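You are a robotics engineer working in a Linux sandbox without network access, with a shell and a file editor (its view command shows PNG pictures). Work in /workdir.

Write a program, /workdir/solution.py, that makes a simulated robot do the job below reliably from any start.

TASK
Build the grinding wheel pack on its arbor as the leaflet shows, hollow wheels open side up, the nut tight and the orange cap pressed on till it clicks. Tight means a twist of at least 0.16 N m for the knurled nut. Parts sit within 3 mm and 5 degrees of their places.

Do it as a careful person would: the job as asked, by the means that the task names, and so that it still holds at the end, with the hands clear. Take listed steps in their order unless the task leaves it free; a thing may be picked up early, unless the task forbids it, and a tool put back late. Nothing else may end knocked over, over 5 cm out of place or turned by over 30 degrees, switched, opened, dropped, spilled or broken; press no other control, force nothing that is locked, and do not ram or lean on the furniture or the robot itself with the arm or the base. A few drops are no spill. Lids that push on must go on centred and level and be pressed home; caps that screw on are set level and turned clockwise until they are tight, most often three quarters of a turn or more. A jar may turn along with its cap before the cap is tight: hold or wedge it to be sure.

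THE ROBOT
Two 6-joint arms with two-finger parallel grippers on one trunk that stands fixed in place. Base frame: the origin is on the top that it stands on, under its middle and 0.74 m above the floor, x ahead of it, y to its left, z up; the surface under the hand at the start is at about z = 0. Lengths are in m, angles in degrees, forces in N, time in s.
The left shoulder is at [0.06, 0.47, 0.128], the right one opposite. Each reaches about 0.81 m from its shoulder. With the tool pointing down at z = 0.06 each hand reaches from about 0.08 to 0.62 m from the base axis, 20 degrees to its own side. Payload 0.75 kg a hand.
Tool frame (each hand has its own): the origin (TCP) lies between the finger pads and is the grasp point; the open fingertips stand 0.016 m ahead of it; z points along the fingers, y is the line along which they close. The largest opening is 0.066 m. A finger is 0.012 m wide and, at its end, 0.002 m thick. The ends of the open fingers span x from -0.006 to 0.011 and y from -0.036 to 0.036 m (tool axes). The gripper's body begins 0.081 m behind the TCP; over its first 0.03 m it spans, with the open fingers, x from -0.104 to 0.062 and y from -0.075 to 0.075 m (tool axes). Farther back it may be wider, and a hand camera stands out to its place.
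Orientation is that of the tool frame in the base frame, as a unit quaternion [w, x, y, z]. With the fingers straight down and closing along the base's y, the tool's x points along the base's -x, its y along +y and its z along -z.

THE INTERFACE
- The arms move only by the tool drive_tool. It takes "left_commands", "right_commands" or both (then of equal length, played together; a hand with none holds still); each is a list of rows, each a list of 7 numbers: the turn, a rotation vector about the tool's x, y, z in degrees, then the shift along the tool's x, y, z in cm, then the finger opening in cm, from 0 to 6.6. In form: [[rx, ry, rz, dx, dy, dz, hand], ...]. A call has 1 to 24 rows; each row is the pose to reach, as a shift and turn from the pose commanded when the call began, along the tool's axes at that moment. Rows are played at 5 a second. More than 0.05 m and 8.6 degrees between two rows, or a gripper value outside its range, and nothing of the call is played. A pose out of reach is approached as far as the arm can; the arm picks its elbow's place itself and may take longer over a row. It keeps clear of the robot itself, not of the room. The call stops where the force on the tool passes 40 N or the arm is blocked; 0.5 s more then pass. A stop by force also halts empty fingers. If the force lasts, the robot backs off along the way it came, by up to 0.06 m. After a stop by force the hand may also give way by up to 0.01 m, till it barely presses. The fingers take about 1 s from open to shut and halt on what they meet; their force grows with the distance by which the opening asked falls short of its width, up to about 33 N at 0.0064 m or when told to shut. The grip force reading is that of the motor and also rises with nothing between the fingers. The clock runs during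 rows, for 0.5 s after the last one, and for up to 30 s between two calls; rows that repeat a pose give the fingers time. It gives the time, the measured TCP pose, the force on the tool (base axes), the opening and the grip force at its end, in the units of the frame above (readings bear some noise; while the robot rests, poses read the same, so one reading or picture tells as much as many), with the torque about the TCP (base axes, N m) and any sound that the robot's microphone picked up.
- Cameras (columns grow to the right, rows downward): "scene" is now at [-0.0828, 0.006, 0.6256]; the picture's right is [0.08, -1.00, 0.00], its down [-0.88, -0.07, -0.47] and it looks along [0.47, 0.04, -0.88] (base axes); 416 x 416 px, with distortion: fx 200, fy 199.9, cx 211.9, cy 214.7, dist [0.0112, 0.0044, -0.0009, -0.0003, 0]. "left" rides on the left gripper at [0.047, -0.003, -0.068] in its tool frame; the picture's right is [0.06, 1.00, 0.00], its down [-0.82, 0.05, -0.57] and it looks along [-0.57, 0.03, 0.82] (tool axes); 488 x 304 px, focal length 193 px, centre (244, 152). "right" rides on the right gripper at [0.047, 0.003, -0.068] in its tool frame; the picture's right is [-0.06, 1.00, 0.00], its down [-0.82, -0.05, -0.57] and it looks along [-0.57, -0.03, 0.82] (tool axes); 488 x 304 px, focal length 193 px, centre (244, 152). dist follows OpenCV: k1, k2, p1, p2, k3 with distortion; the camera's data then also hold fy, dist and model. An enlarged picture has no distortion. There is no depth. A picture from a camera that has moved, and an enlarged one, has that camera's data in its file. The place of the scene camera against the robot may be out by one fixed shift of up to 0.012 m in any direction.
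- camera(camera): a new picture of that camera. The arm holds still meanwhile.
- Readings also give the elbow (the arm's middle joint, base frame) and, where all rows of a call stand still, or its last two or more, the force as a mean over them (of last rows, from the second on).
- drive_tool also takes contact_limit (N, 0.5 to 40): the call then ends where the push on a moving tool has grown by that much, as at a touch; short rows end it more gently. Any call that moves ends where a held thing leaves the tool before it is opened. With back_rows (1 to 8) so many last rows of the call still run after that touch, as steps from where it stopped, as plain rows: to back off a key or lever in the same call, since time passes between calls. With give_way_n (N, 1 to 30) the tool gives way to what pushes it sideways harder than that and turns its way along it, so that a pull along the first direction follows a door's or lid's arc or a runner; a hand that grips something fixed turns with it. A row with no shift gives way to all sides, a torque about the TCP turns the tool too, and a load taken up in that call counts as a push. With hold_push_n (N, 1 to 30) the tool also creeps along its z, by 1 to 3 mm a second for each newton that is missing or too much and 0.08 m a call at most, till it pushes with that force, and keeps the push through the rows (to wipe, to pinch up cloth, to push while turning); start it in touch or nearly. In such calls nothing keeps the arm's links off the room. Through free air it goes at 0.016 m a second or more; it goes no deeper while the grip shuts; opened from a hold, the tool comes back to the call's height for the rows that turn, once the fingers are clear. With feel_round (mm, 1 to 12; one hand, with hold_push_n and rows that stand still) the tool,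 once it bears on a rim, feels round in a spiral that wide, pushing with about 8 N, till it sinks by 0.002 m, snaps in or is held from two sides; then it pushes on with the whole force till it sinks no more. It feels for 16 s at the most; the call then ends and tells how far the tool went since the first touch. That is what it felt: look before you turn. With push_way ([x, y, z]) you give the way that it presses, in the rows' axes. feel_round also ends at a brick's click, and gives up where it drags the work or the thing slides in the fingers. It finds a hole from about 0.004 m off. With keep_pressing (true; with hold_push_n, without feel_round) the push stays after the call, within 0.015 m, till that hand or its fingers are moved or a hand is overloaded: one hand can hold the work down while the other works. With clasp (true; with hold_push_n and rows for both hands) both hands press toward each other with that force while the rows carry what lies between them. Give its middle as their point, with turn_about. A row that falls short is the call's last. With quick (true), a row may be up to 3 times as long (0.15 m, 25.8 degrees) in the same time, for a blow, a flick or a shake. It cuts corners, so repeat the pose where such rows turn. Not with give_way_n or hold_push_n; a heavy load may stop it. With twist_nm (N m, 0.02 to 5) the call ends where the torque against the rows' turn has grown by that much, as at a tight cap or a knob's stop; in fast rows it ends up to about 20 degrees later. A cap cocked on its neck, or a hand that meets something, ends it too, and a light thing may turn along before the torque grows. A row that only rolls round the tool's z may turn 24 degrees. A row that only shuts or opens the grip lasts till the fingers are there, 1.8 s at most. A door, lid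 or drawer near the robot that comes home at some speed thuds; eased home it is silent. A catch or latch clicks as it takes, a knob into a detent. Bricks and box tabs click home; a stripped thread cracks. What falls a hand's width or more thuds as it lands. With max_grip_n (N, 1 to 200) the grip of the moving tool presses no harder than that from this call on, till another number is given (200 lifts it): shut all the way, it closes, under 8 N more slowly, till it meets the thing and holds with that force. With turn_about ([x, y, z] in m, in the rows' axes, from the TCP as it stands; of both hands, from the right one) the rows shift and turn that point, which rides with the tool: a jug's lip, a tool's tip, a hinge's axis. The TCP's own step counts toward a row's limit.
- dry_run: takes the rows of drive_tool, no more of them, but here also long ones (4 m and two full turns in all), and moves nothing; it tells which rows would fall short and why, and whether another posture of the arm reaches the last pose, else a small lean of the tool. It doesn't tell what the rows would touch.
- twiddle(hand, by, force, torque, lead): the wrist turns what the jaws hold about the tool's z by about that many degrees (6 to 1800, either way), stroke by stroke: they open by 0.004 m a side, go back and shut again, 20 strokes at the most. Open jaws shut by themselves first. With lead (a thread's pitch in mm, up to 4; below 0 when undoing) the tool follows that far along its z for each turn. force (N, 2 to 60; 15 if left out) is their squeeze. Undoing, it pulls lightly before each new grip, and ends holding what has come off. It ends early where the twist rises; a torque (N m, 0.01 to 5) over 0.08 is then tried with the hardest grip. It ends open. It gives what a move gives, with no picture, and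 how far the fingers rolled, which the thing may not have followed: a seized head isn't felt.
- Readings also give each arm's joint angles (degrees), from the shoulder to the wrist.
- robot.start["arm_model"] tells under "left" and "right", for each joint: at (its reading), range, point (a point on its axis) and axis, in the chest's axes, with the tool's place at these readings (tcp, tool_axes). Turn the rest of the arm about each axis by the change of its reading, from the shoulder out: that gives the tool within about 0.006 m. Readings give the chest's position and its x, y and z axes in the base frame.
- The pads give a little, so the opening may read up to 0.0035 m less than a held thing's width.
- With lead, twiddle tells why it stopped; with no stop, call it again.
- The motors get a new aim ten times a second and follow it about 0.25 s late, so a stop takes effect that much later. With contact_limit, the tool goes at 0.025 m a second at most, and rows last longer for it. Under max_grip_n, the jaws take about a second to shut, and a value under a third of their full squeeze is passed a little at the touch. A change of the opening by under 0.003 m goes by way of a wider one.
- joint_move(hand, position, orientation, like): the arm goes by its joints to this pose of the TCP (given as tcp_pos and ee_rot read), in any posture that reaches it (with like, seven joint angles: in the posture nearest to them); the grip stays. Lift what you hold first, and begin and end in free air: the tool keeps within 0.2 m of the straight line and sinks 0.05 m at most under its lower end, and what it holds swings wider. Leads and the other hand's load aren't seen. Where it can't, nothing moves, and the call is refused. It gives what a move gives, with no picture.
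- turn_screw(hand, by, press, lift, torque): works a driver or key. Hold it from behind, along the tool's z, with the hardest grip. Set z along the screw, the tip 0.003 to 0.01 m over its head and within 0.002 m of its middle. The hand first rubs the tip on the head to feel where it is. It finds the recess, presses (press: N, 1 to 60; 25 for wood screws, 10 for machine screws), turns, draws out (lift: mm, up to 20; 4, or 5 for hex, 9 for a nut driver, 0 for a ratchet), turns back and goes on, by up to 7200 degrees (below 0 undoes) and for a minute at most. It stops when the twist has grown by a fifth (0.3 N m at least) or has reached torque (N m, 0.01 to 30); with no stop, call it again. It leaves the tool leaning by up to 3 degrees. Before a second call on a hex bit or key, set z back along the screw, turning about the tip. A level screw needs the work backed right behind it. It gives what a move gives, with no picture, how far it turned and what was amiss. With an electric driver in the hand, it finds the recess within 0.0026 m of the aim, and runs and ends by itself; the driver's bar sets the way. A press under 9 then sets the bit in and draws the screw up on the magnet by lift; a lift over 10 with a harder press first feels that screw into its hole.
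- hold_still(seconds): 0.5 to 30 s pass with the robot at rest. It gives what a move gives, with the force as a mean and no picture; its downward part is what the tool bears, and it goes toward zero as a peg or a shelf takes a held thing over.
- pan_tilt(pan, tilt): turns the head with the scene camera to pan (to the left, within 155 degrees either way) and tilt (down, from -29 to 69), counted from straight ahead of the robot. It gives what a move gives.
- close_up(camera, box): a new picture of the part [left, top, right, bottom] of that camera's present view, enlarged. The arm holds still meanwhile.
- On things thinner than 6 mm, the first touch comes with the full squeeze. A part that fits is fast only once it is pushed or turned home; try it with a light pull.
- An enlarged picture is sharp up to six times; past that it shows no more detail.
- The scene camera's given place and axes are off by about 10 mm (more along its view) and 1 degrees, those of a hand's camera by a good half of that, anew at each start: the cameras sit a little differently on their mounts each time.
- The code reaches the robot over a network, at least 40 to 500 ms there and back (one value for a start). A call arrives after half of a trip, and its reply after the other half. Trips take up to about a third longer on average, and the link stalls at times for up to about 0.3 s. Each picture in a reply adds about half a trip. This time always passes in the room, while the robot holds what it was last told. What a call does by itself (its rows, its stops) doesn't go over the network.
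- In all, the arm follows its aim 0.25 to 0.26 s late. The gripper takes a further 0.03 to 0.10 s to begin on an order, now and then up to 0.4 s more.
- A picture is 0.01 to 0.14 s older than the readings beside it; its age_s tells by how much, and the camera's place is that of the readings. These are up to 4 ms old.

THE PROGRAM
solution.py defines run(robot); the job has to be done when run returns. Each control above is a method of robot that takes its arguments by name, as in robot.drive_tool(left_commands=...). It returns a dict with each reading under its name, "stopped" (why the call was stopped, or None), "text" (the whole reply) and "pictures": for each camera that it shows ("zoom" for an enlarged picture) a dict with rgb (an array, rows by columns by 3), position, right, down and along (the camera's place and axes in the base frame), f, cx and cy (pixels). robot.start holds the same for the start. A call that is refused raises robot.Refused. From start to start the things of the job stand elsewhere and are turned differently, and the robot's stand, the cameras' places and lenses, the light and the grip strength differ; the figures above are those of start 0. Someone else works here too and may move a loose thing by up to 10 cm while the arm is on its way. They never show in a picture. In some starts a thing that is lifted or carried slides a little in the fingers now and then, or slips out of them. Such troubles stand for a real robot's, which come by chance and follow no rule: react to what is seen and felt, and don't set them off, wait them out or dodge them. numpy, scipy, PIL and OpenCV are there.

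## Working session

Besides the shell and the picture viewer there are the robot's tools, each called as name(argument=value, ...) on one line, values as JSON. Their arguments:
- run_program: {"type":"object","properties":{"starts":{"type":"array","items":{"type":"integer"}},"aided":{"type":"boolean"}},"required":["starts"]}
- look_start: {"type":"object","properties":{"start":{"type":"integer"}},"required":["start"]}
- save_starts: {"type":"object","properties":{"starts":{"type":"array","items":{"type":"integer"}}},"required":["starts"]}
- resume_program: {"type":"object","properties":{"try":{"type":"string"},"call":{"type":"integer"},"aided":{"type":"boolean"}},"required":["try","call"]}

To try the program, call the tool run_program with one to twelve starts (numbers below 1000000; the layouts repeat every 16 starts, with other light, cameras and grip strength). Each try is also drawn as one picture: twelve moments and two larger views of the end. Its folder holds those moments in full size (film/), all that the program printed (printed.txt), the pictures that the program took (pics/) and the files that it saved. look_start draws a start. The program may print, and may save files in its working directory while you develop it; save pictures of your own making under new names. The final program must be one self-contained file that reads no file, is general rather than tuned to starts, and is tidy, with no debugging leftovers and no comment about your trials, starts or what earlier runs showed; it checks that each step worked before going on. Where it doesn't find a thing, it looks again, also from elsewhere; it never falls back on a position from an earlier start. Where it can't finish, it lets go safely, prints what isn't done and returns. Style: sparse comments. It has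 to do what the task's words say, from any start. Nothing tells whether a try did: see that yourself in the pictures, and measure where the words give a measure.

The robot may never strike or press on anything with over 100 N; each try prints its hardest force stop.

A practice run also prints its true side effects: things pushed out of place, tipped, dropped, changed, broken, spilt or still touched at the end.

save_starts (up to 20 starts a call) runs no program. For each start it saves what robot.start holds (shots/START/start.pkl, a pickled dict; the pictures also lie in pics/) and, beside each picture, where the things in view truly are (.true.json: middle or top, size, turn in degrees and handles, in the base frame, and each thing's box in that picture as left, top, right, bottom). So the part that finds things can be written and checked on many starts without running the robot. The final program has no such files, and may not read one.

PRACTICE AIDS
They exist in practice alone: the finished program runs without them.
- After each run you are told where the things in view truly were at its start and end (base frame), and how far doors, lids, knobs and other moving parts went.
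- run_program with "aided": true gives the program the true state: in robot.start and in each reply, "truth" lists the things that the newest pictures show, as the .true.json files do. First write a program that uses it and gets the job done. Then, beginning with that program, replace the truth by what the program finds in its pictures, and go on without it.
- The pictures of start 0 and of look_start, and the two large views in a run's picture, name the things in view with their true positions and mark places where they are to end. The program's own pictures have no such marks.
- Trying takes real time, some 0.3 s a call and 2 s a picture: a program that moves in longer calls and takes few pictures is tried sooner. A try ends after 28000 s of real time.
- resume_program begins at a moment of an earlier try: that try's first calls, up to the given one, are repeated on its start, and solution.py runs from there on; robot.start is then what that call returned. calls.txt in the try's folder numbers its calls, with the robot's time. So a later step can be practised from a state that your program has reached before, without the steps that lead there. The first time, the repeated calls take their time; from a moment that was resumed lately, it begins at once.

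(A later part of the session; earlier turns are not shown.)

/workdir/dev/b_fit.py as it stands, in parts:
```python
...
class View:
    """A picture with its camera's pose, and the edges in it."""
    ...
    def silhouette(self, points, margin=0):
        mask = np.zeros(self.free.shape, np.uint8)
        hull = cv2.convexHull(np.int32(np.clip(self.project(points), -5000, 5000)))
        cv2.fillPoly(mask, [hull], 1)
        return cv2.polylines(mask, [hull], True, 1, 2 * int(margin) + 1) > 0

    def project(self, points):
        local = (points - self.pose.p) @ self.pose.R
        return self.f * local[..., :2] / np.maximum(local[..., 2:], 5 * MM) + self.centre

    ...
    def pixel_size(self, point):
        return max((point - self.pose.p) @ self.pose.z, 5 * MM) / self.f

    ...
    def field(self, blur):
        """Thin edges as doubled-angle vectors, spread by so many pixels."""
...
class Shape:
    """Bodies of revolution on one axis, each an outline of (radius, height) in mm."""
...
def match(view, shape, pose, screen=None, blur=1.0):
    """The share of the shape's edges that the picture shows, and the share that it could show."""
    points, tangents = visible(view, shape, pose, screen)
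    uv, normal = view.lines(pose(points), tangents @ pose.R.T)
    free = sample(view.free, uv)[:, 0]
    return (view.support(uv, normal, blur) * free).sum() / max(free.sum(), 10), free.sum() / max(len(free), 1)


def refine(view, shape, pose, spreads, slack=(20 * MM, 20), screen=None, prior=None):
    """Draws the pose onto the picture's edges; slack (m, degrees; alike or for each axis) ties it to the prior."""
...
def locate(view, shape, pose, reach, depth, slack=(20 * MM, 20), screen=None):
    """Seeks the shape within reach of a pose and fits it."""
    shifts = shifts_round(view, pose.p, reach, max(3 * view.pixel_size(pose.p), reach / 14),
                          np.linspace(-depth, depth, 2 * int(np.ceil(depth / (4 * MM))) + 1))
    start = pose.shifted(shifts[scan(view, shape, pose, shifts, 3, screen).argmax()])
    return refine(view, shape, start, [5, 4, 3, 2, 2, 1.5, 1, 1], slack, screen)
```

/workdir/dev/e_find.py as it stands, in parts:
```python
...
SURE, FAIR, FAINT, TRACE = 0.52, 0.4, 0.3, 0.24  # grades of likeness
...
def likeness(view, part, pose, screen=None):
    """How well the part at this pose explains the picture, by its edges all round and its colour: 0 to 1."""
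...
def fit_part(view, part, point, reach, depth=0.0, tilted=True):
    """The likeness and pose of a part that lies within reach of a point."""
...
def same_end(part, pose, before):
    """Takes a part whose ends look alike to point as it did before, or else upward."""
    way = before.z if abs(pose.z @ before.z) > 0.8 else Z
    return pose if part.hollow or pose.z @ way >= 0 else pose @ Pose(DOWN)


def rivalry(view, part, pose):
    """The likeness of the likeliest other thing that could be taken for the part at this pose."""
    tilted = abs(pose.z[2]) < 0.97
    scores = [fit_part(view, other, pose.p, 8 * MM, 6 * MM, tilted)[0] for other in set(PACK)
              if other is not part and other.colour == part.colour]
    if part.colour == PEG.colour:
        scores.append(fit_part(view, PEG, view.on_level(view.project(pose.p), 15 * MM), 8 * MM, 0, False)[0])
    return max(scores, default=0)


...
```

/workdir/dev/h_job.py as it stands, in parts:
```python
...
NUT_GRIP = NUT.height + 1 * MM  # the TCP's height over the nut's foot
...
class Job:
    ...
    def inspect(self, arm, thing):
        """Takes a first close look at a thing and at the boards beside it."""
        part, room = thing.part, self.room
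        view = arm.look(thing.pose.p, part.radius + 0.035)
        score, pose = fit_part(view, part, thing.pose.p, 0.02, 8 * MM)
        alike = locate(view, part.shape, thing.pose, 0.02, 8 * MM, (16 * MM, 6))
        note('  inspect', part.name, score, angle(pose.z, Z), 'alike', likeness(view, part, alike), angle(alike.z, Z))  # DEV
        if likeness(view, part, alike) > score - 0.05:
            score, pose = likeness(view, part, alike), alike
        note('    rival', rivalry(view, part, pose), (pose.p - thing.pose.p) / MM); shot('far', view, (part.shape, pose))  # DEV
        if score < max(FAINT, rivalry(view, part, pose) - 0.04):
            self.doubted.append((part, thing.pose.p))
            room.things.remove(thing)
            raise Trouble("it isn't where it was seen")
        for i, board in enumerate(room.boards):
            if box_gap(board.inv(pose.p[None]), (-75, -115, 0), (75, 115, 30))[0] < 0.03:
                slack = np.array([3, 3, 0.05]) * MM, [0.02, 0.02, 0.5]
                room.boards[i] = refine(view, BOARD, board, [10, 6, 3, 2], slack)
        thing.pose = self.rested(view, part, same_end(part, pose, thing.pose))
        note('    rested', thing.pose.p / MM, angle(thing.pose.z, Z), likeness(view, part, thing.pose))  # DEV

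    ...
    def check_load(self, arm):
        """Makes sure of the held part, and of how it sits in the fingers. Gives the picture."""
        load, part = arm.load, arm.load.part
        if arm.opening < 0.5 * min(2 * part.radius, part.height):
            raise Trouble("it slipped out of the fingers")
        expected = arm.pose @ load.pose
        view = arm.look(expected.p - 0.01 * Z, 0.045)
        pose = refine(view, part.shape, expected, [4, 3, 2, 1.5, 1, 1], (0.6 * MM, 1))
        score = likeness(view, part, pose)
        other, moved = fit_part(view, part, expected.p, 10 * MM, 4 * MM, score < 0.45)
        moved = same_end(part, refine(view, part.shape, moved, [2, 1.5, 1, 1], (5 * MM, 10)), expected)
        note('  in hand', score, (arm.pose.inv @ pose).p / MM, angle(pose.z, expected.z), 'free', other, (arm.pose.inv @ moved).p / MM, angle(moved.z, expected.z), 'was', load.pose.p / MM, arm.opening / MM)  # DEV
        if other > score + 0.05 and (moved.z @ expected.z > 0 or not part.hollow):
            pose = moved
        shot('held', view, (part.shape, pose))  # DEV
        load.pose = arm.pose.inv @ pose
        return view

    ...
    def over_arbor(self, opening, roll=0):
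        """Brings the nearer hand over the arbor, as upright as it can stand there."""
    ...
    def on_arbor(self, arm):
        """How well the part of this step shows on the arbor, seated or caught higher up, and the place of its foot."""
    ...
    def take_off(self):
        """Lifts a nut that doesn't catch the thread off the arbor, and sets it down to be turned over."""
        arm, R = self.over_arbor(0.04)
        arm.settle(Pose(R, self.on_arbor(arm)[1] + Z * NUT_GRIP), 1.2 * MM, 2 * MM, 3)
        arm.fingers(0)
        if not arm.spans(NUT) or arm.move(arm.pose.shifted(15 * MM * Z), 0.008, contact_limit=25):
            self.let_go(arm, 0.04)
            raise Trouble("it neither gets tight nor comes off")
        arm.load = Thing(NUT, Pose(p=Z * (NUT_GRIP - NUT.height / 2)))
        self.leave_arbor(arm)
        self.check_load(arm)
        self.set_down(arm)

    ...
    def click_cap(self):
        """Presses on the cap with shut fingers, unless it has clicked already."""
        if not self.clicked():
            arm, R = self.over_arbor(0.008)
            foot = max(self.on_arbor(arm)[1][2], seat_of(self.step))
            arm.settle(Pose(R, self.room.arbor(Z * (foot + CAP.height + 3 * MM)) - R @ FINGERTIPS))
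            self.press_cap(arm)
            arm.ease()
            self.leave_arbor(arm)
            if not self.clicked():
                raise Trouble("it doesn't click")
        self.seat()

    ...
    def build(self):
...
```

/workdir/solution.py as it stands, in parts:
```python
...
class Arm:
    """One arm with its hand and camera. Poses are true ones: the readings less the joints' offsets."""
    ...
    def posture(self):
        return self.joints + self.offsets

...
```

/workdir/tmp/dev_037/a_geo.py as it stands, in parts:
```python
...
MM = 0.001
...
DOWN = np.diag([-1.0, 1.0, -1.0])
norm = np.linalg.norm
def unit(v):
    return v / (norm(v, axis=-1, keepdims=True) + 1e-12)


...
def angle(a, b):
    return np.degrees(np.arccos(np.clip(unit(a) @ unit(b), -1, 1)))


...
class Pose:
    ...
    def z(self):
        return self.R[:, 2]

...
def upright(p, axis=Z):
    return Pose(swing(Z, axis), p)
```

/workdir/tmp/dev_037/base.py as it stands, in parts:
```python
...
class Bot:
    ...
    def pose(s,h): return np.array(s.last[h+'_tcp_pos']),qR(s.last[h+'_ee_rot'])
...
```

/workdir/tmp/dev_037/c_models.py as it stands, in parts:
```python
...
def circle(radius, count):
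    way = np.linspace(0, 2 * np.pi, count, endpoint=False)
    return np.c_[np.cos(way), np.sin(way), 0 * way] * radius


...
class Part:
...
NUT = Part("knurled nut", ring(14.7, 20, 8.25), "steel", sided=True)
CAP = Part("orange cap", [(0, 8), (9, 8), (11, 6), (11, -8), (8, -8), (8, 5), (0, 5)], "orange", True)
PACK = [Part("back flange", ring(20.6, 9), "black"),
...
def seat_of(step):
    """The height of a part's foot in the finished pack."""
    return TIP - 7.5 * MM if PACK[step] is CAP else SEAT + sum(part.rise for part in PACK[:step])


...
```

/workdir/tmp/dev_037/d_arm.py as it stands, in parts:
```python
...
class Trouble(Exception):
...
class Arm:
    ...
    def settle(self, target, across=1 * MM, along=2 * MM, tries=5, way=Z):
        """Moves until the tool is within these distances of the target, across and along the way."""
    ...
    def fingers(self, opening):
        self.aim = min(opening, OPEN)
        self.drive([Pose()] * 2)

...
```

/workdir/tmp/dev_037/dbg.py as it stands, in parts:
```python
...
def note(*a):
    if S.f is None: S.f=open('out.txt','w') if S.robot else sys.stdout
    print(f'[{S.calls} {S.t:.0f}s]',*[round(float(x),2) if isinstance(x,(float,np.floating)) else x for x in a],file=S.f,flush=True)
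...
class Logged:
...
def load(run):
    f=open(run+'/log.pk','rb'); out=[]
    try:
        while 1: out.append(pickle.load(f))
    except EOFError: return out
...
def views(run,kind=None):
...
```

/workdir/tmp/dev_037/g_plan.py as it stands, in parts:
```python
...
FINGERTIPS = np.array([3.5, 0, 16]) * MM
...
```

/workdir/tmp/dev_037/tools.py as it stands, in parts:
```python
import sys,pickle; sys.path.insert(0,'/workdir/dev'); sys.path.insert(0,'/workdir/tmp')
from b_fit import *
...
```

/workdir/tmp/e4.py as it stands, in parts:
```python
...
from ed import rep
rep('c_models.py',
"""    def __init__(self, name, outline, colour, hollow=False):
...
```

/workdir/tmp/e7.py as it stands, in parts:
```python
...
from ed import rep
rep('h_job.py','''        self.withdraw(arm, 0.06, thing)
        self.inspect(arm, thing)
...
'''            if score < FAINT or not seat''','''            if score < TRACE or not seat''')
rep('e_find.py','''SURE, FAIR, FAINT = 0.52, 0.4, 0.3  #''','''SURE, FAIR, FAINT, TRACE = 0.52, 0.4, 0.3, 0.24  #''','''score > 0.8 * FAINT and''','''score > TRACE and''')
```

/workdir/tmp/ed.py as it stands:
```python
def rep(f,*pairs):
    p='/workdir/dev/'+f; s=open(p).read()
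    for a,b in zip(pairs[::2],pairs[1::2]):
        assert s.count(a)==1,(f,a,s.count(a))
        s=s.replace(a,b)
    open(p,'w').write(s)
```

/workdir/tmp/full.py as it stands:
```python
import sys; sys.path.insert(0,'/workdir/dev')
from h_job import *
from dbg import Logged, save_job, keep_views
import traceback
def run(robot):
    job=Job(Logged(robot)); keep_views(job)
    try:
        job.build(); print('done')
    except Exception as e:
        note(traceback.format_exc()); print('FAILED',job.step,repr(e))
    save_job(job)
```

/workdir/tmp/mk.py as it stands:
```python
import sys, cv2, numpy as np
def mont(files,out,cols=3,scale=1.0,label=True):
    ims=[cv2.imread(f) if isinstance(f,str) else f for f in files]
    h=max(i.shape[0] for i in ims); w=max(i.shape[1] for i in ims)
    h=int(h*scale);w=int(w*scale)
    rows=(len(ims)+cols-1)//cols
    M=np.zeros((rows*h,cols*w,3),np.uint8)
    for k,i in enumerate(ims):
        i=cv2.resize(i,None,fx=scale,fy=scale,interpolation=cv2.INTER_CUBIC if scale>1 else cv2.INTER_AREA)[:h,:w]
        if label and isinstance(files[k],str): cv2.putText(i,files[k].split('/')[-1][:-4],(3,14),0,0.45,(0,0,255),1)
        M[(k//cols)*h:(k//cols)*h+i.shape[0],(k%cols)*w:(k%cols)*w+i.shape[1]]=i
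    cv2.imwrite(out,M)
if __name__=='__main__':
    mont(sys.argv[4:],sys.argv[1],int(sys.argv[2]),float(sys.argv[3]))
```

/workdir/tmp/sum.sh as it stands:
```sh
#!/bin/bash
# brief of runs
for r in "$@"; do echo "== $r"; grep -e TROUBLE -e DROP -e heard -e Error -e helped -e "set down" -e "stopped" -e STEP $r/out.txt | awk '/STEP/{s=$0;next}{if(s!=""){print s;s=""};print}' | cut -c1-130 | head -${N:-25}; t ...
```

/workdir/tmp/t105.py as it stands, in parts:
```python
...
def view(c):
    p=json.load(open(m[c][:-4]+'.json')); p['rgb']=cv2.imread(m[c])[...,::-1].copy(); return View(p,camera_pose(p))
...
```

View /workdir/tmp/m.png

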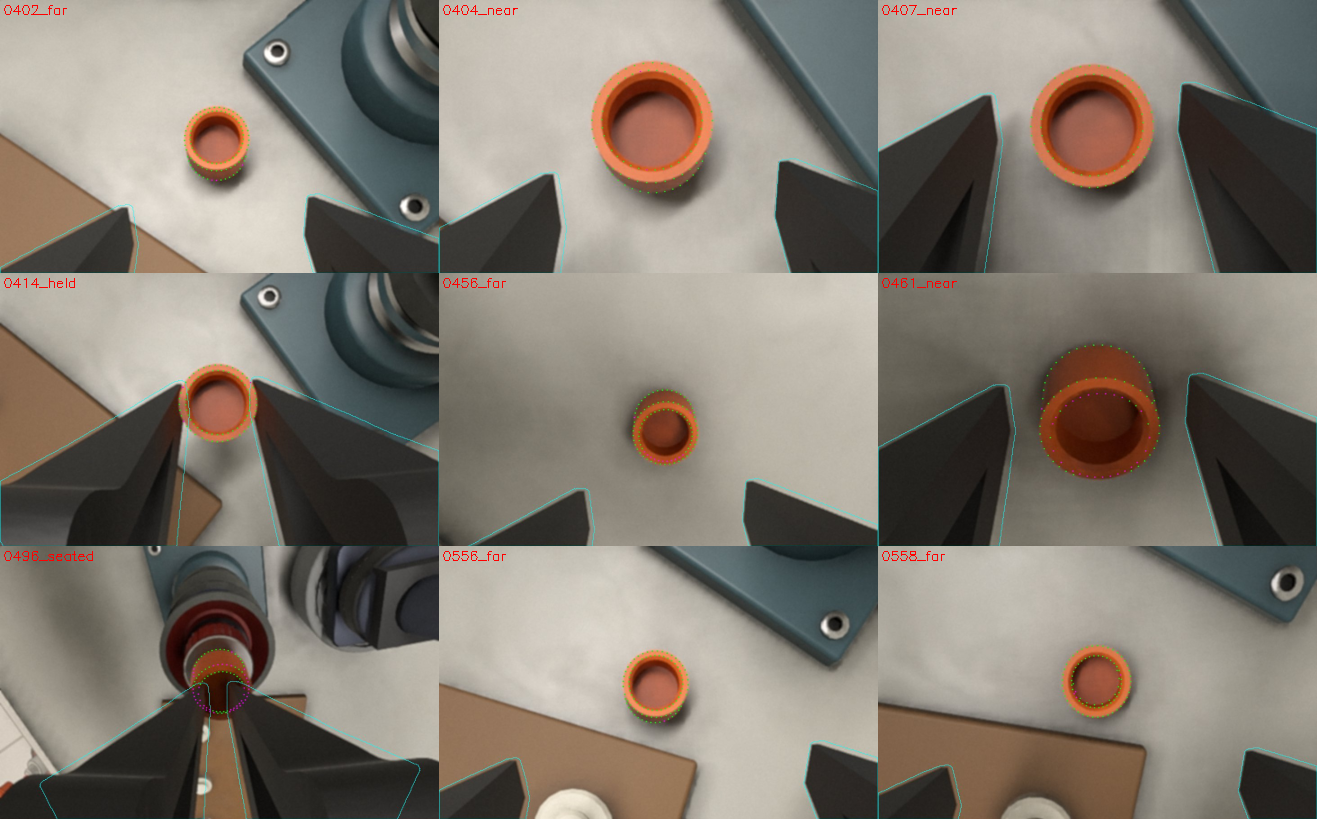

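```bash
cd /workdir; cat > tmp/cap1.py <<'EOF'
import sys,glob,pickle; sys.path.insert(0,'dev'); sys.path.insert(0,'tmp')
from h_job import *
import dbg
from mk import mont
out=[]
for r in sorted(glob.glob('runs/0[23]*')):
    if int(r[5:8])<26: continue
    try: V=list(dbg.views(r,('track','inspect','check_load')))
    except FileNotFoundError: continue
    for d in V:
        if d.get('part')!='orange cap': continue
        v=d['view']; out.append(dict(run=r[5:],call=d['call'],kind=d['kind'],pose=(d['pose'].R,d['pose'].p),view=dict(rgb=v.rgb,f=v.f,cx=v.centre[0],cy=v.centre[1]),cam=(v.pose.R,v.pose.p),free=v.free>0))
pickle.dump(out,open('tmp/caps.pk','wb')); print(len(out))
EOF
python3 tmp/cap1.py
cat > tmp/cap2.py <<'EOF'
import sys,glob,pickle; sys.path.insert(0,'dev'); sys.path.insert(0,'tmp')
from h_job import *
np.set_printoptions(precision=2,suppress=True,linewidth=200)
def get():
    for d in pickle.load(open('tmp/caps.pk','rb')):
        v=View(d['view'],Pose(*d['cam'])); v.free=np.float32(d['free']); d['v']=v; d['P']=Pose(*d['pose']); yield d
if __name__=='__main__':
    sel=[d for d in get() if d['kind']=='track' and (d['P'].z[2]<-0.99 or (d['run']=='039_start216' and d['call']<470))]
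    print(len(sel))
    for bore in (8,8.25,8.5,8.75,9):
        row=[]
        for floor in (2,3,4,5,6):
            sh=Shape([(0,8),(9,8),(11,6),(11,-8),(bore,-8),(bore,floor),(0,floor)])
            row.append(np.mean([match(d['v'],sh,locate(d['v'],sh,upright(d['P'].p,-Z),6*MM,4*MM,(4*MM,2)))[0] for d in sel[::2]]))
        print(bore,np.array(row))
EOF
python3 tmp/cap2.py
```

```text
334
24
8 [0.69 0.68 0.68 0.69 0.69]
8.25 [0.67 0.64 0.64 0.64 0.64]
8.5 [0.63 0.63 0.61 0.6  0.61]
8.75 [0.62 0.64 0.64 0.63 0.62]
9 [0.74 0.76 0.79 0.79 0.79]
```

```bash
cd /workdir; cat > tmp/cap3.py <<'EOF'
from cap2 import *
sel=[d for d in get() if d['kind']=='track' and (d['P'].z[2]<-0.99 or (d['run']=='039_start216' and d['call']<470))]
for rim,bore,deep in ((9,8,1),(8.9,7.9,1),(9.1,8.1,1),(9,7.75,1.25),(9,8,2),(9,8.25,.75),(9,7.5,1.5)):
    row=[]
    for floor in (0,2,3,4,5,6,7):
        sh=Shape([(0,8),(9,8),(11,6),(11,-8),(rim,-8),(bore,deep-8),(bore,floor),(0,floor)])
        row.append(np.mean([match(d['v'],sh,locate(d['v'],sh,upright(d['P'].p,-Z),6*MM,4*MM,(4*MM,2)))[0] for d in sel[::2]]))
    print(rim,bore,deep,np.array(row))
EOF
python3 tmp/cap3.py
```

```text
9 8 1 [0.79 0.79 0.78 0.79 0.79 0.79 0.79]
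8.9 7.9 1 [0.73 0.72 0.71 0.72 0.72 0.72 0.72]
9.1 8.1 1 [0.82 0.82 0.81 0.81 0.82 0.82 0.81]
9 7.75 1.25 [0.69 0.67 0.68 0.68 0.68 0.68 0.68]
9 8 2 [0.71 0.72 0.71 0.71 0.71 0.71 0.71]
9 8.25 0.75 [0.72 0.74 0.73 0.73 0.73 0.73 0.73]
9 7.5 1.5 [0.67 0.67 0.68 0.68 0.68 0.68 0.68]
```

```bash
cd /workdir; cat > tmp/cap3.py <<'EOF'
from cap2 import *
from mk import mont
A=list(get())
sel=[d for d in A if d['kind']=='track' and (d['P'].z[2]<-0.99 or (d['run']=='039_start216' and d['call']<470))]
for rim,bore,deep in ((9.1,8.1,1),(9.2,8.2,1),(9.3,8.3,1),(9.2,8.1,1.1),(9.1,8.0,1.1),(9.1,8.2,0.9)):
    sh=Shape([(0,8),(9,8),(11,6),(11,-8),(rim,-8),(bore,deep-8),(bore,5),(0,5)])
    print(rim,bore,deep,np.mean([match(d['v'],sh,locate(d['v'],sh,upright(d['P'].p,-Z),6*MM,4*MM,(4*MM,2)))[0] for d in sel[::2]]).round(3))
up=[d for d in A if d['kind']=='track' and d['P'].z[2]>0.99 and d['run']!='039_start216'][::4]
for top,ch in ((9,2),(9.1,1.9),(8.9,2.1),(9.25,1.75),(9,1.5)):
    sh=Shape([(0,8),(top,8),(11,8-ch),(11,-8),(9.1,-8),(8.1,-7),(8.1,5),(0,5)])
    print(top,ch,np.mean([match(d['v'],sh,locate(d['v'],sh,upright(d['P'].p,Z),6*MM,4*MM,(4*MM,2)))[0] for d in up]).round(3))
# photometric feature
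rows=[]
for d in A:
    v=d['v']; s,p=fit_part(v,CAP,d['P'].p,0.012,4*MM) if d['kind']=='inspect' else (0,locate(v,CAP.shape,d['P'],5*MM,3*MM,(3*MM,3)))
    s=likeness(v,CAP,p)
    if s<0.25: continue
    to=unit(v.pose.p-p.p); end=np.sign(p.z@to); 
    face=v.silhouette(p(circle(8*MM,24)+Z*end*8*MM))&(v.free>0)
    if face.sum()<30: continue
    val=v.image.max(2)[face]; lo,hi=np.percentile(val,[5,95])
    rows.append((1-lo/hi,abs(p.z@to),end,d['run'],d['call'],d['kind'],p))
    uv=np.int32(v.project(p.p)); h=int(16*MM/v.pixel_size(p.p)); im=cv2.getRectSubPix(v.rgb[...,::-1].copy(),(2*h,2*h),tuple(map(float,uv))); im=cv2.resize(im,(64,64),interpolation=cv2.INTER_AREA)
    cv2.putText(im,f'{100*(1-lo/hi):.0f} {abs(p.z@to)*10:.0f}',(1,10),0,0.35,(255,255,255) if end>0 else (255,0,0),1); rows[-1]+=(im,)
rows.sort(key=lambda r:r[0]); print(len(rows))
mont([r[-1] for r in rows[-220:]],'tmp/m.png',20,1)
EOF
python3 tmp/cap3.py
```

```text
9.1 8.1 1 0.816
9.2 8.2 1 0.798
9.3 8.3 1 0.74
9.2 8.1 1.1 0.799
9.1 8.0 1.1 0.794
9.1 8.2 0.9 0.796
9 2 0.683
9.1 1.9 0.664
8.9 2.1 0.664
9.25 1.75 0.598
9 1.5 0.602
329
```

View /workdir/tmp/m.png

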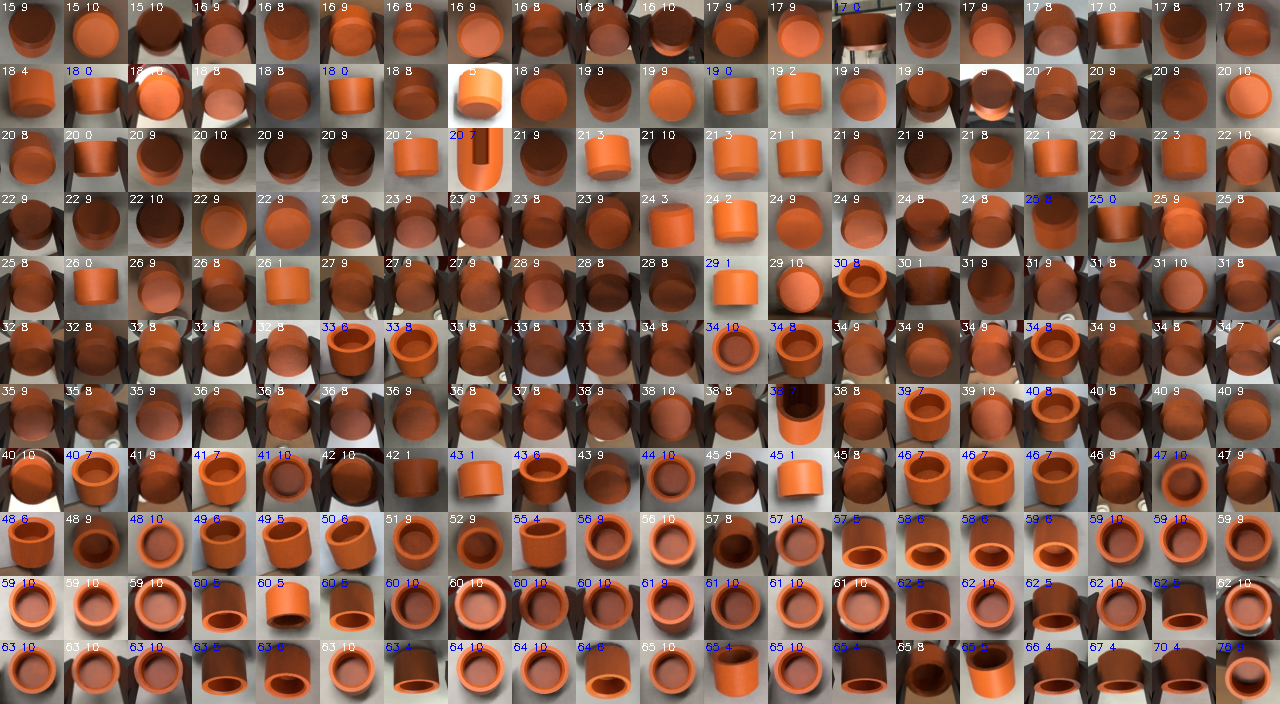

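```bash
cd /workdir; cat > tmp/e8.py <<'EOF'
import sys; sys.path.insert(0,'tmp')
from ed import rep
rep('c_models.py','''CAP = Part("orange cap", [(0, 8), (9, 8), (11, 6), (11, -8), (8, -8), (8, 5), (0, 5)], "orange", True)''',
'''CAP = Part("orange cap", [(0, 8), (9, 8), (11, 6), (11, -8), (9.1, -8), (8.1, -7), (8.1, 5), (0, 5)], "orange", True)''')
EOF
python3 tmp/e8.py
cat > tmp/cap4.py <<'EOF'
from cap2 import *
from mk import mont
rows=[]
for d in get():
    v=d['v']; p=fit_part(v,CAP,d['P'].p,0.012,4*MM)[1] if d['kind']=='inspect' else locate(v,CAP.shape,d['P'],5*MM,3*MM,(3*MM,3))
    to=unit(v.pose.p-p.p)
    if p.z@to<0: p=p@Pose(DOWN)
    fits=[locate(v,CAP.shape,q,3*MM,4*MM,(5*MM,8)) for q in (p,p@Pose(DOWN))]
    s=[likeness(v,CAP,q) for q in fits]
    if max(s)<0.3: continue
    p=fits[0]
    face=v.silhouette(p(circle(7.6*MM,24)+Z*8*MM))&(v.free>0)
    px=v.pixel_size(p.p)/MM
    dens=norm(v.field(1.0),axis=2)[face].mean()/px if face.sum()>20 else 0
    uv=np.int32(v.project(p.p)); h=int(16*MM/v.pixel_size(p.p)); im=cv2.getRectSubPix(v.rgb[...,::-1].copy(),(2*h,2*h),tuple(map(float,uv))); im=cv2.resize(im,(64,64),interpolation=cv2.INTER_AREA)
    cv2.putText(im,f'{100*(s[1]-s[0]):.0f} {d["kind"][0]} {dens*10:.0f}',(1,10),0,0.35,(255,255,255),1)
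    rows.append((s[1]-s[0],dens,d['kind'],abs(p.z@to),im))
rows.sort(key=lambda r:r[0]); print(len(rows))
pickle.dump(rows,open('tmp/cap4.pk','wb'))
mont([r[-1] for r in rows[-200:]],'tmp/m.png',20,1)
EOF
python3 tmp/cap4.py
```

```text
328
```

View /workdir/tmp/m.png

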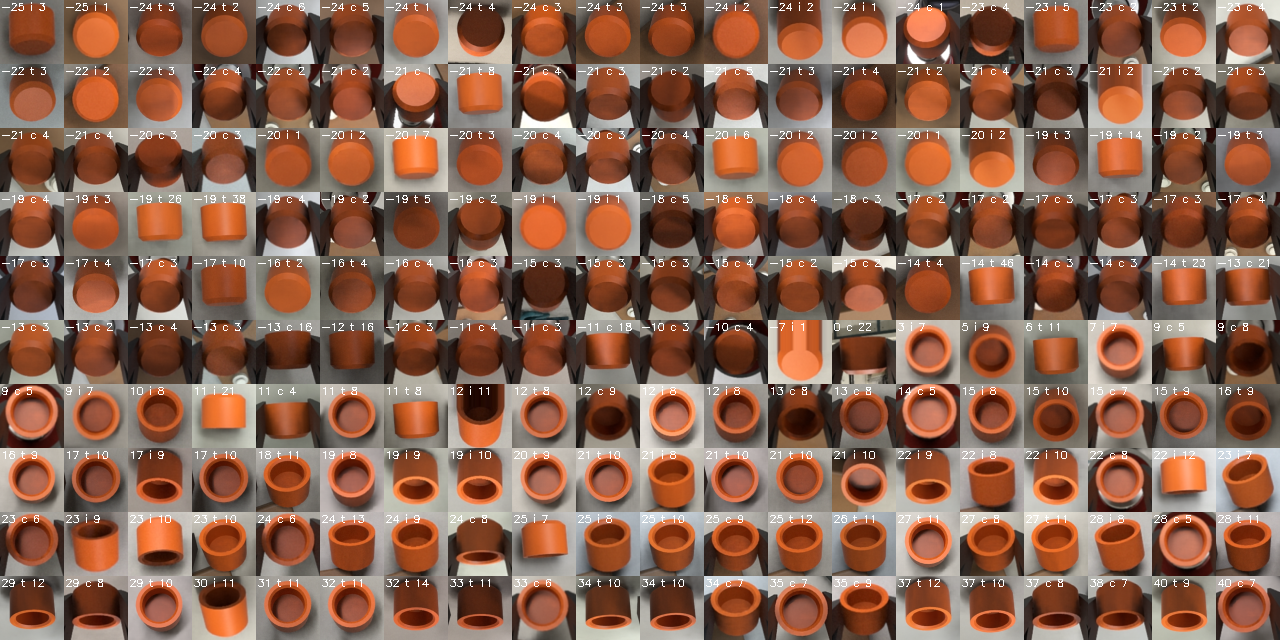

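```bash
cd /workdir; cat > tmp/e9.py <<'EOF'
import sys; sys.path.insert(0,'tmp')
from ed import rep
rep('e_find.py','''def rivalry(''','''def right_end(view, part, pose):
    """Turns the cap's pose end for end where the picture bears that out; its open end scores a little less."""
    if part is not CAP:
        return pose
    fits = [locate(view, CAP.shape, way, 3 * MM, 4 * MM, (5 * MM, 8)) for way in (pose, pose @ Pose(DOWN))]
    kept, turned = (likeness(view, CAP, fit) - 0.02 * np.sign(fit.z @ (view.pose.p - fit.p)) for fit in fits)
    return fits[1] if turned > max(kept + 0.03, TRACE) else pose


def rivalry(''')
rep('h_job.py','''same_end(part, pose, thing.pose))''','''same_end(part, right_end(view, part, pose), thing.pose))''',
'''        load.pose = arm.pose.inv @ pose
''','''        load.pose = arm.pose.inv @ right_end(view, part, pose)
''',
'''            arm, R = self.over_arbor(0.008)
            foot = max(self.on_arbor(arm)[1][2], seat_of(self.step))
            arm.settle(Pose(R, self.room.arbor(Z * (foot + CAP.height + 3 * MM)) - R @ FINGERTIPS))
''','''            arm, R = self.over_arbor(0.04)
            score, foot = self.on_arbor(arm)
            if score < TRACE:
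                raise Trouble("it isn't on the arbor")
            arm.fingers(0.008)
            top = max(foot[2], seat_of(self.step)) + CAP.height
            arm.settle(Pose(R, self.room.arbor(Z * (top + 3 * MM)) - R @ FINGERTIPS))
''')
EOF
python3 tmp/e9.py; cat > tmp/cap5.py <<'EOF'
from cap2 import *
n=0
for d in get():
    if d['kind']=='track': continue
    v=d['v']; p=fit_part(v,CAP,d['P'].p,0.012,4*MM)[1] if d['kind']=='inspect' else refine(v,CAP.shape,d['P'],[4,3,2,1.5,1,1],(0.6*MM,1))
    q=right_end(v,CAP,p); n+=1
    if q is not p or q.z@d['P'].z<0: print(d['run'],d['call'],d['kind'],'flipped' if q is not p else '',round(angle(d['P'].z,Z)),'->',round(angle(q.z,Z)),round(likeness(v,CAP,q),2))
print(n)
EOF
python3 tmp/cap5.py
```

```text
027_start16 755 inspect  91 -> 93 0.44
028_start32 411 inspect  42 -> 138 0.68
028_start40 437 inspect  97 -> 29 0.23
029_start56 401 inspect  98 -> 16 0.27
029_start63 387 inspect  3 -> 180 0.66
031_start79 394 inspect  3 -> 180 0.67
039_start216 414 check_load flipped 0 -> 176 0.7
039_start216 416 check_load flipped 0 -> 177 0.58
039_start216 427 check_load flipped 1 -> 178 0.56
039_start216 435 check_load flipped 1 -> 178 0.53
039_start216 443 check_load flipped 1 -> 179 0.62
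039_start216 456 inspect  1 -> 179 0.59
039_start216 466 check_load flipped 0 -> 179 0.48
039_start216 468 check_load flipped 1 -> 179 0.43
039_start216 477 check_load flipped 0 -> 179 0.46
039_start216 558 inspect  0 -> 177 0.76
039_start223 386 inspect  5 -> 180 0.65
203
```

```bash
cd /workdir; cp tmp/full.py solution.py
```

```text
(no output)
```

run_program(starts=[216,232,239])

```text
start 216: the program ran to its end; ended at 752 s after 462 calls; force stops 0; side effects: none; picture: runs/040_start216/film.png
truly, at the start (base frame, m): back flange middle [0.04, -0.181, 0.023], turned -74.0 degrees; flat grinding wheel middle [0.078, 0.134, 0.023], turned -99.0 degrees; short spacer middle [0.182, 0.279, 0.023], turned -99.0 degrees; pointed grinding wheel middle [0.17, 0.2, 0.023], turned -99.0 degrees; long spacer middle [0.253, -0.133, 0.01], turned -80.0 degrees; dish grinding wheel middle [0.113, 0.325, 0.018], turned -116.0 degrees; short spacer middle [0.139, -0.235, 0.023], turned -74.0 degrees; cup grinding wheel middle [0.221, 0.024, 0.01], turned 45.0 degrees; clamp collar middle [0.091, 0.213, 0.023], turned -99.0 degrees; knurled nut middle [0.0, 0.152, 0.01], turned 83.0 degrees; thread cap middle [0.092, -0.088, 0.008], turned -6.0 degrees; wheel pack leaflet middle [0.438, 0.053, 0.133], turned -88.0 degrees; shipping label middle [0.275, 0.755, 0.075], turned -90.0 degrees; peg board middle [0.101, -0.246, 0.012], turned -74.0 degrees; label feeder middle [0.301, 0.755, 0.038], turned -90.0 degrees; peg board middle [0.13, 0.207, 0.012], turned -99.0 degrees
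truly, at the end (base frame, m): flat grinding wheel middle [0.117, -0.01, 0.058], turned -83.0 degrees; pointed grinding wheel middle [0.117, -0.01, 0.078], turned -81.0 degrees; dish grinding wheel middle [0.117, -0.01, 0.109], turned 1.0 degrees; cup grinding wheel middle [0.117, -0.01, 0.13], turned 72.0 degrees; clamp collar middle [0.117, -0.01, 0.133], turned -48.0 degrees; knurled nut middle [0.117, -0.01, 0.148], turned 79.0 degrees; thread cap middle [0.117, -0.01, 0.169], turned 56.0 degrees; shipping label middle [0.275, 0.755, 0.075], turned -90.0 degrees; peg board middle [0.101, -0.246, 0.012], turned -74.0 degrees; label feeder middle [0.301, 0.755, 0.038], turned -90.0 degrees; peg board middle [0.13, 0.207, 0.012], turned -99.0 degrees
done

start 232: the program ran to its end; ended at 686 s after 439 calls; force stops 0; side effects: none; picture: runs/040_start232/film.png
truly, at the start (base frame, m): back flange middle [0.039, -0.181, 0.023], turned -74.0 degrees; flat grinding wheel middle [0.078, 0.134, 0.023], turned -99.0 degrees; short spacer middle [0.182, 0.279, 0.023], turned -99.0 degrees; pointed grinding wheel middle [0.17, 0.2, 0.023], turned -99.0 degrees; long spacer middle [0.253, -0.133, 0.01], turned -80.0 degrees; dish grinding wheel middle [0.114, 0.325, 0.018], turned -116.0 degrees; short spacer middle [0.139, -0.235, 0.023], turned -74.0 degrees; cup grinding wheel middle [0.221, 0.024, 0.01], turned 45.0 degrees; clamp collar middle [0.091, 0.213, 0.023], turned -99.0 degrees; knurled nut middle [0.0, 0.152, 0.01], turned 83.0 degrees; thread cap middle [0.092, -0.088, 0.008], turned -6.0 degrees; peg board middle [0.1, -0.246, 0.012], turned -74.0 degrees; shipping label middle [0.275, 0.755, 0.075], turned -90.0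 degrees; wheel pack leaflet middle [0.438, 0.053, 0.133], turned -88.0 degrees; label feeder middle [0.301, 0.755, 0.038], turned -90.0 degrees; peg board middle [0.13, 0.207, 0.012], turned -99.0 degrees
truly, at the end (base frame, m): flat grinding wheel middle [0.117, -0.01, 0.058], turned -71.0 degrees; pointed grinding wheel middle [0.117, -0.01, 0.078], turned -117.0 degrees; dish grinding wheel middle [0.117, -0.01, 0.109], turned 0.0 degrees; cup grinding wheel middle [0.117, -0.01, 0.13], turned 77.0 degrees; clamp collar middle [0.117, -0.01, 0.133], turned 141.0 degrees; knurled nut middle [0.117, -0.01, 0.148], turned 153.0 degrees; thread cap middle [0.117, -0.01, 0.169], turned 10.0 degrees; shipping label middle [0.275, 0.755, 0.075], turned -90.0 degrees; peg board middle [0.1, -0.246, 0.012], turned -74.0 degrees; label feeder middle [0.301, 0.755, 0.038], turned -90.0 degrees; peg board middle [0.13, 0.207, 0.012], turned -99.0 degrees
done

start 239: the program ran to its end; ended at 771 s after 439 calls; force stops 0; side effects: none; picture: runs/040_start239/film.png
truly, at the start (base frame, m): back flange middle [0.171, -0.114, 0.023], turned -104.0 degrees; flat grinding wheel middle [0.175, 0.126, 0.023], turned -76.0 degrees; short spacer middle [0.213, 0.301, 0.023], turned -76.0 degrees; pointed grinding wheel middle [0.233, 0.223, 0.023], turned -76.0 degrees; long spacer middle [0.375, -0.098, 0.01], turned 90.0 degrees; dish grinding wheel middle [0.086, 0.25, 0.012], turned 105.0 degrees; short spacer middle [0.229, -0.212, 0.023], turned -104.0 degrees; cup grinding wheel middle [0.052, -0.315, 0.01], turned -101.0 degrees; clamp collar middle [0.155, 0.204, 0.023], turned -76.0 degrees; knurled nut middle [0.258, -0.269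, 0.017], turned 68.0 degrees; thread cap middle [0.349, -0.037, 0.008], turned 121.0 degrees; peg board middle [0.19, -0.202, 0.012], turned -104.0 degrees; wheel pack leaflet middle [0.515, 0.111, 0.133], turned -89.0 degrees; peg board middle [0.194, 0.214, 0.012], turned -76.0 degrees
truly, at the end (base frame, m): flat grinding wheel middle [0.267, -0.01, 0.058], turned -76.0 degrees; short spacer middle [0.267, -0.01, 0.068], turned -30.0 degrees; pointed grinding wheel middle [0.267, -0.01, 0.078], turned -98.0 degrees; long spacer middle [0.267, -0.01, 0.093], turned 105.0 degrees; dish grinding wheel middle [0.267, -0.01, 0.109], turned -145.0 degrees; cup grinding wheel middle [0.267, -0.01, 0.13], turned 95.0 degrees; clamp collar middle [0.267, -0.01, 0.133], turned -78.0 degrees; knurled nut middle [0.267, -0.01, 0.148], turned 150.0 degrees; thread cap middle [0.267, -0.01, 0.169], turned 132.0 degrees; peg board middle [0.193, 0.214, 0.012], turned -76.0 degrees; peg board middle [0.189, -0.204, 0.012], turned -105.0 degrees; shipping label middle [0.425, 0.755, 0.075], turned -90.0 degrees; work shorts middle [0.139, -0.752, 0.032], its own corners (two of the hem, then the upper outer ends) [[0.095, -0.744, 0.001], [0.105, -0.857, 0.001], [0.214, -0.866, 0.006], [0.235, -0.745, 0.002]], the middle of its top edge [0.172, -0.827, 0.001], 19% lying open; label feeder middle [0.451, 0.755, 0.038], turned -90.0 degrees; wheel pack leaflet middle [0.515, 0.111, 0.133], turned -89.0 degrees
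done
```

```bash
cd /workdir; N=12 tmp/sum.sh runs/040*; cat > tmp/tight.py <<'EOF'
import sys; sys.path.insert(0,'/workdir/dev')
from h_job import *
from dbg import Logged, save_job, keep_views
import traceback
class Stop(BaseException): pass
def run(robot):
    L=Logged(robot); job=Job(L)
    def nut(arm):
        r=L.camera(camera=arm.side); t=r.get('truth')
        t=t if isinstance(t,list) else t.get('things',t)
        for x in t:
            if 'nut' in str(x.get('name',x))[:30]: return {k:x[k] for k in x if k in('turn','turn_deg','middle','yaw','turned')} or x
    roll=getattr(Arm,'roll0',None) or Arm.roll; Arm.roll0=roll
    def myroll(arm,deg,*a,**o):
        s=roll(arm,deg,*a,**o)
        if job.step==9 and (job.strokes>=7): note('ROLL',deg,arm.posture[5],arm.torque[2]*10,arm.opening/MM,nut(arm))
        return s
    Arm.roll=myroll
    down=job.screw_down
    def mydown():
        ok=down(); note('UNDO')
        arm,R=job.over_arbor(0.04,0); foot=job.on_arbor(arm)[1]
        arm.settle(Pose(R,foot+Z*NUT_GRIP),1.2*MM,2*MM,3); arm.roll(-5); arm.roll(-3); arm.fingers(0)
        for i in range(16): arm.roll(-3)
        raise Stop
    job.screw_down=mydown
    try: job.build()
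    except Stop: pass
    except Exception as e: note(traceback.format_exc()); print('FAILED',job.step,repr(e))
    Arm.roll=roll
EOF
cp tmp/tight.py solution.py; python3 - <<'EOF'
import json,glob
print(json.load(open(sorted(glob.glob('/workdir/shots/0/*.true.json')+glob.glob('/workdir/shots/0/*/*.true.json'))[0])).__repr__()[:500])
EOF
```

```text
== runs/040_start216
[407 661s] STEP 10 orange cap
[426 695s]   set down [ 239.9 -145.6   12.3] 97.46 [0.7 1.4 2.4]
[457 744s]    heard snap
[462 752s] saved
== runs/040_start232
[385 602s] STEP 10 orange cap
[406 637s]   set down [ 239.8 -145.4   13.3] 97.7 [1.3 1.2 1.7]
[434 678s]    heard snap
[439 686s] saved
== runs/040_start239
[389 684s] STEP 10 orange cap
[408 720s]   set down [ 364.9 -270.    12.6] 103.09 [ 1.6 -0.9  2.6]
[434 763s]    heard snap
[439 771s] saved
{'time_s': 0.0, 'things': [{'name': 'back flange', 'centre': [0.315, -0.136, 0.023], 'size': [0.042, 0.042, 0.009], 'yaw': -93.0, 'tilt': 0, 'foot_top_z': [0.018, 0.027], 'box': [73, 71, 103, 96]}, {'name': 'flat grinding wheel', 'centre': [0.182, 0.151, 0.023], 'size': [0.054, 0.054, 0.01], 'yaw': -109.0, 'tilt': 0, 'foot_top_z': [0.018, 0.028], 'box': [236, 0, 268, 12]}, {'name': 'short spacer', 'centre': [0.31, 0.276, 0.023], 'size': [0.03, 0.03, 0.01], 'yaw': -109.0, 'tilt': 0, 'foot_top_z':
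```

run_program(starts=[216,241], aided=true)

```text
start 216: the program ran to its end; ended at 668 s after 444 calls; force stops 0; side effects: wp nut is still touched; picture: runs/041_start216/film.png
truly, at the start (base frame, m): back flange middle [0.04, -0.181, 0.023], turned -74.0 degrees; flat grinding wheel middle [0.078, 0.134, 0.023], turned -99.0 degrees; short spacer middle [0.182, 0.279, 0.023], turned -99.0 degrees; pointed grinding wheel middle [0.17, 0.2, 0.023], turned -99.0 degrees; long spacer middle [0.253, -0.133, 0.01], turned -80.0 degrees; dish grinding wheel middle [0.113, 0.325, 0.018], turned -116.0 degrees; short spacer middle [0.139, -0.235, 0.023], turned -74.0 degrees; cup grinding wheel middle [0.221, 0.024, 0.01], turned 45.0 degrees; clamp collar middle [0.091, 0.213, 0.023], turned -99.0 degrees; knurled nut middle [0.0, 0.152, 0.01], turned 83.0 degrees; thread cap middle [0.092, -0.088, 0.008], turned -6.0 degrees; wheel pack leaflet middle [0.438, 0.053, 0.133], turned -88.0 degrees; shipping label middle [0.275, 0.755, 0.075], turned -90.0 degrees; peg board middle [0.101, -0.246, 0.012], turned -74.0 degrees; label feeder middle [0.301, 0.755, 0.038], turned -90.0 degrees; peg board middle [0.13, 0.207, 0.012], turned -99.0 degrees
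truly, at the end (base frame, m): flat grinding wheel middle [0.117, -0.01, 0.058], turned -73.0 degrees; pointed grinding wheel middle [0.117, -0.01, 0.078], turned -77.0 degrees; dish grinding wheel middle [0.117, -0.01, 0.109], turned -1.0 degrees; cup grinding wheel middle [0.117, -0.01, 0.13], turned 77.0 degrees; clamp collar middle [0.117, -0.01, 0.133], turned -48.0 degrees; knurled nut middle [0.117, -0.01, 0.148], turned 109.0 degrees; thread cap middle [0.092, -0.088, 0.008], turned -6.0 degrees; peg board middle [0.13, 0.207, 0.012], turned -99.0 degrees; peg board middle [0.101, -0.247, 0.012], turned -74.0 degrees; wheel pack leaflet middle [0.438, 0.053, 0.133], turned -88.0 degrees; shipping label middle [0.275, 0.755, 0.075], turned -90.0 degrees; label feeder middle [0.301, 0.755, 0.038], turned -90.0 degrees

start 241: the program ran to its end; ended at 635 s after 431 calls; force stops 0; side effects: wp nut is still touched; picture: runs/041_start241/film.png
truly, at the start (base frame, m): back flange middle [0.17, -0.161, 0.023], turned -93.0 degrees; flat grinding wheel middle [0.166, 0.152, 0.023], turned -98.0 degrees; short spacer middle [0.266, 0.301, 0.023], turned -98.0 degrees; pointed grinding wheel middle [0.256, 0.221, 0.023], turned -98.0 degrees; long spacer middle [0.103, 0.0, 0.01], turned -140.0 degrees; dish grinding wheel middle [0.203, 0.364, 0.012], turned 51.0 degrees; short spacer middle [0.245, -0.246, 0.023], turned -93.0 degrees; cup grinding wheel middle [0.293, -0.068, 0.01], turned -162.0 degrees; clamp collar middle [0.177, 0.232, 0.023], turned -98.0 degrees; knurled nut middle [0.05, -0.142, 0.01], turned 34.0 degrees; thread cap middle [0.237, -0.294, 0.018], turned -137.0 degrees; wheel pack leaflet middle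 [0.472, 0.046, 0.133], turned -96.0 degrees; peg board middle [0.205, -0.243, 0.012], turned -93.0 degrees; peg board middle [0.216, 0.227, 0.012], turned -98.0 degrees
truly, at the end (base frame, m): flat grinding wheel middle [0.167, -0.01, 0.058], turned -108.0 degrees; short spacer middle [0.167, -0.01, 0.068], turned 162.0 degrees; pointed grinding wheel middle [0.167, -0.01, 0.078], turned -107.0 degrees; dish grinding wheel middle [0.167, -0.01, 0.109], turned -113.0 degrees; short spacer middle [0.167, -0.01, 0.115], turned -147.0 degrees; cup grinding wheel middle [0.167, -0.01, 0.13], turned -144.0 degrees; clamp collar middle [0.167, -0.01, 0.133], turned -76.0 degrees; knurled nut middle [0.167, -0.01, 0.148], turned 88.0 degrees; thread cap middle [0.237, -0.294, 0.018], turned -137.0 degrees; peg board middle [0.205, -0.243, 0.012], turned -93.0 degrees; peg board middle [0.216, 0.227, 0.012], turned -98.0 degrees; wheel pack leaflet middle [0.472, 0.046, 0.133], turned -96.0 degrees; shipping label middle [0.325, 0.755, 0.075], turned -90.0 degrees; label feeder middle [0.351, 0.755, 0.038], turned -90.0 degrees
```

```bash
cd /workdir; cp tmp/final_v2.py solution.py; for r in runs/041*; do echo $r; grep -e ROLL -e UNDO $r/out.txt | tail -34 | sed "s/{'yaw': //; s/}//" | awk '{printf "%s %s %s %s %s | ", $4,$5,$6,$7,$8; if(NR%4==0) print ""}'; echo; done
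```

```text
runs/041_start216
250 104.7 1.0 28.3 172.0 | -255.13 -149.95 -0.4 40.5 -175.0 | 5 -145.47 0.4 40.5 -175.0 | 250 103.95 1.5 28.5 -64.0 | 
-254.62 -149.13 -0.7 40.5 -64.0 | 5 -145.93 0.6 40.5 -64.0 | 250 83.51 -3.7 28.7 73.0 | -233.74 -150.44 -0.3 40.5 73.0 | 
5 -146.74 0.8 40.5 73.0 | 4 -143.28 2.6 29.3 73.0 | 4 -139.15 2.5 29.3 73.0 | 4 -135.11 1.7 29.3 73.0 | 
4 -130.68 1.2 28.9 73.0 | 4 -126.98 1.9 28.5 73.0 | 4 -123.36 3.7 28.5 72.0 |      | 
-5 -4.57 -1.0 40.5 72.0 | -3 -7.65 -0.8 40.5 72.0 | -3 -10.1 -3.3 28.5 72.0 | -3 -13.35 -3.3 28.5 75.0 | 
-3 -16.07 -3.2 28.7 76.0 | -3 -19.61 -2.7 28.7 77.0 | -3 -22.03 -2.7 28.7 79.0 | -3 -25.73 -1.0 28.3 80.0 | 
-3 -28.47 -2.4 28.1 82.0 | -3 -31.52 -1.9 28.1 85.0 | -3 -34.54 -1.0 28.1 88.0 | -3 -37.67 -1.6 28.1 91.0 | 
-3 -40.73 -1.5 28.1 94.0 | -3 -43.67 -1.3 28.1 97.0 | -3 -46.6 -1.2 28.1 100.0 | -3 -49.52 -1.1 28.1 103.0 | 
-3 -52.7 -1.4 28.1 106.0 | -3 -55.37 -1.2 28.1 109.0 | 
runs/041_start241
250 104.24 0.9 28.5 174.0 | -255.28 -149.7 -0.6 39.5 174.0 | 5 -145.45 0.7 39.5 174.0 | 250 104.3 1.2 28.1 -75.0 | 
-254.57 -149.53 -0.9 40.3 -75.0 | 5 -145.03 0.6 40.3 -75.0 | 250 104.53 -2.8 28.1 47.0 | -254.15 -149.38 -0.6 40.3 47.0 | 
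5 -145.69 0.8 40.3 47.0 | 4 -141.68 2.5 28.9 47.0 | 4 -137.73 1.6 28.5 47.0 | 4 -134.15 3.2 28.1 46.0 | 
4 -130.44 4.0 28.1 42.0 |      | -5 -5.11 -0.6 40.3 42.0 | -3 -8.07 -0.4 40.3 42.0 | 
-3 -10.32 -3.7 28.5 43.0 | -3 -13.45 -3.5 28.5 46.0 | -3 -16.44 -3.3 28.5 49.0 | -3 -19.5 -2.4 28.5 52.0 | 
-3 -22.8 -2.6 28.5 55.0 | -3 -25.77 -1.9 28.5 58.0 | -3 -28.97 -1.6 28.5 61.0 | -3 -31.88 -1.4 28.5 64.0 | 
-3 -35.01 -0.8 28.5 67.0 | -3 -37.98 -0.9 28.5 71.0 | -3 -40.75 -0.9 28.5 73.0 | -3 -44.38 -0.9 28.5 77.0 | 
-3 -47.05 -1.3 28.5 79.0 | -3 -50.03 -1.0 28.5 82.0 | -3 -53.04 -1.1 28.5 85.0 | -3 -55.77 -1.1 28.5 88.0 | 
```

```bash
cd /workdir; cp tmp/drops.py solution.py
```

```text
(no output)
```

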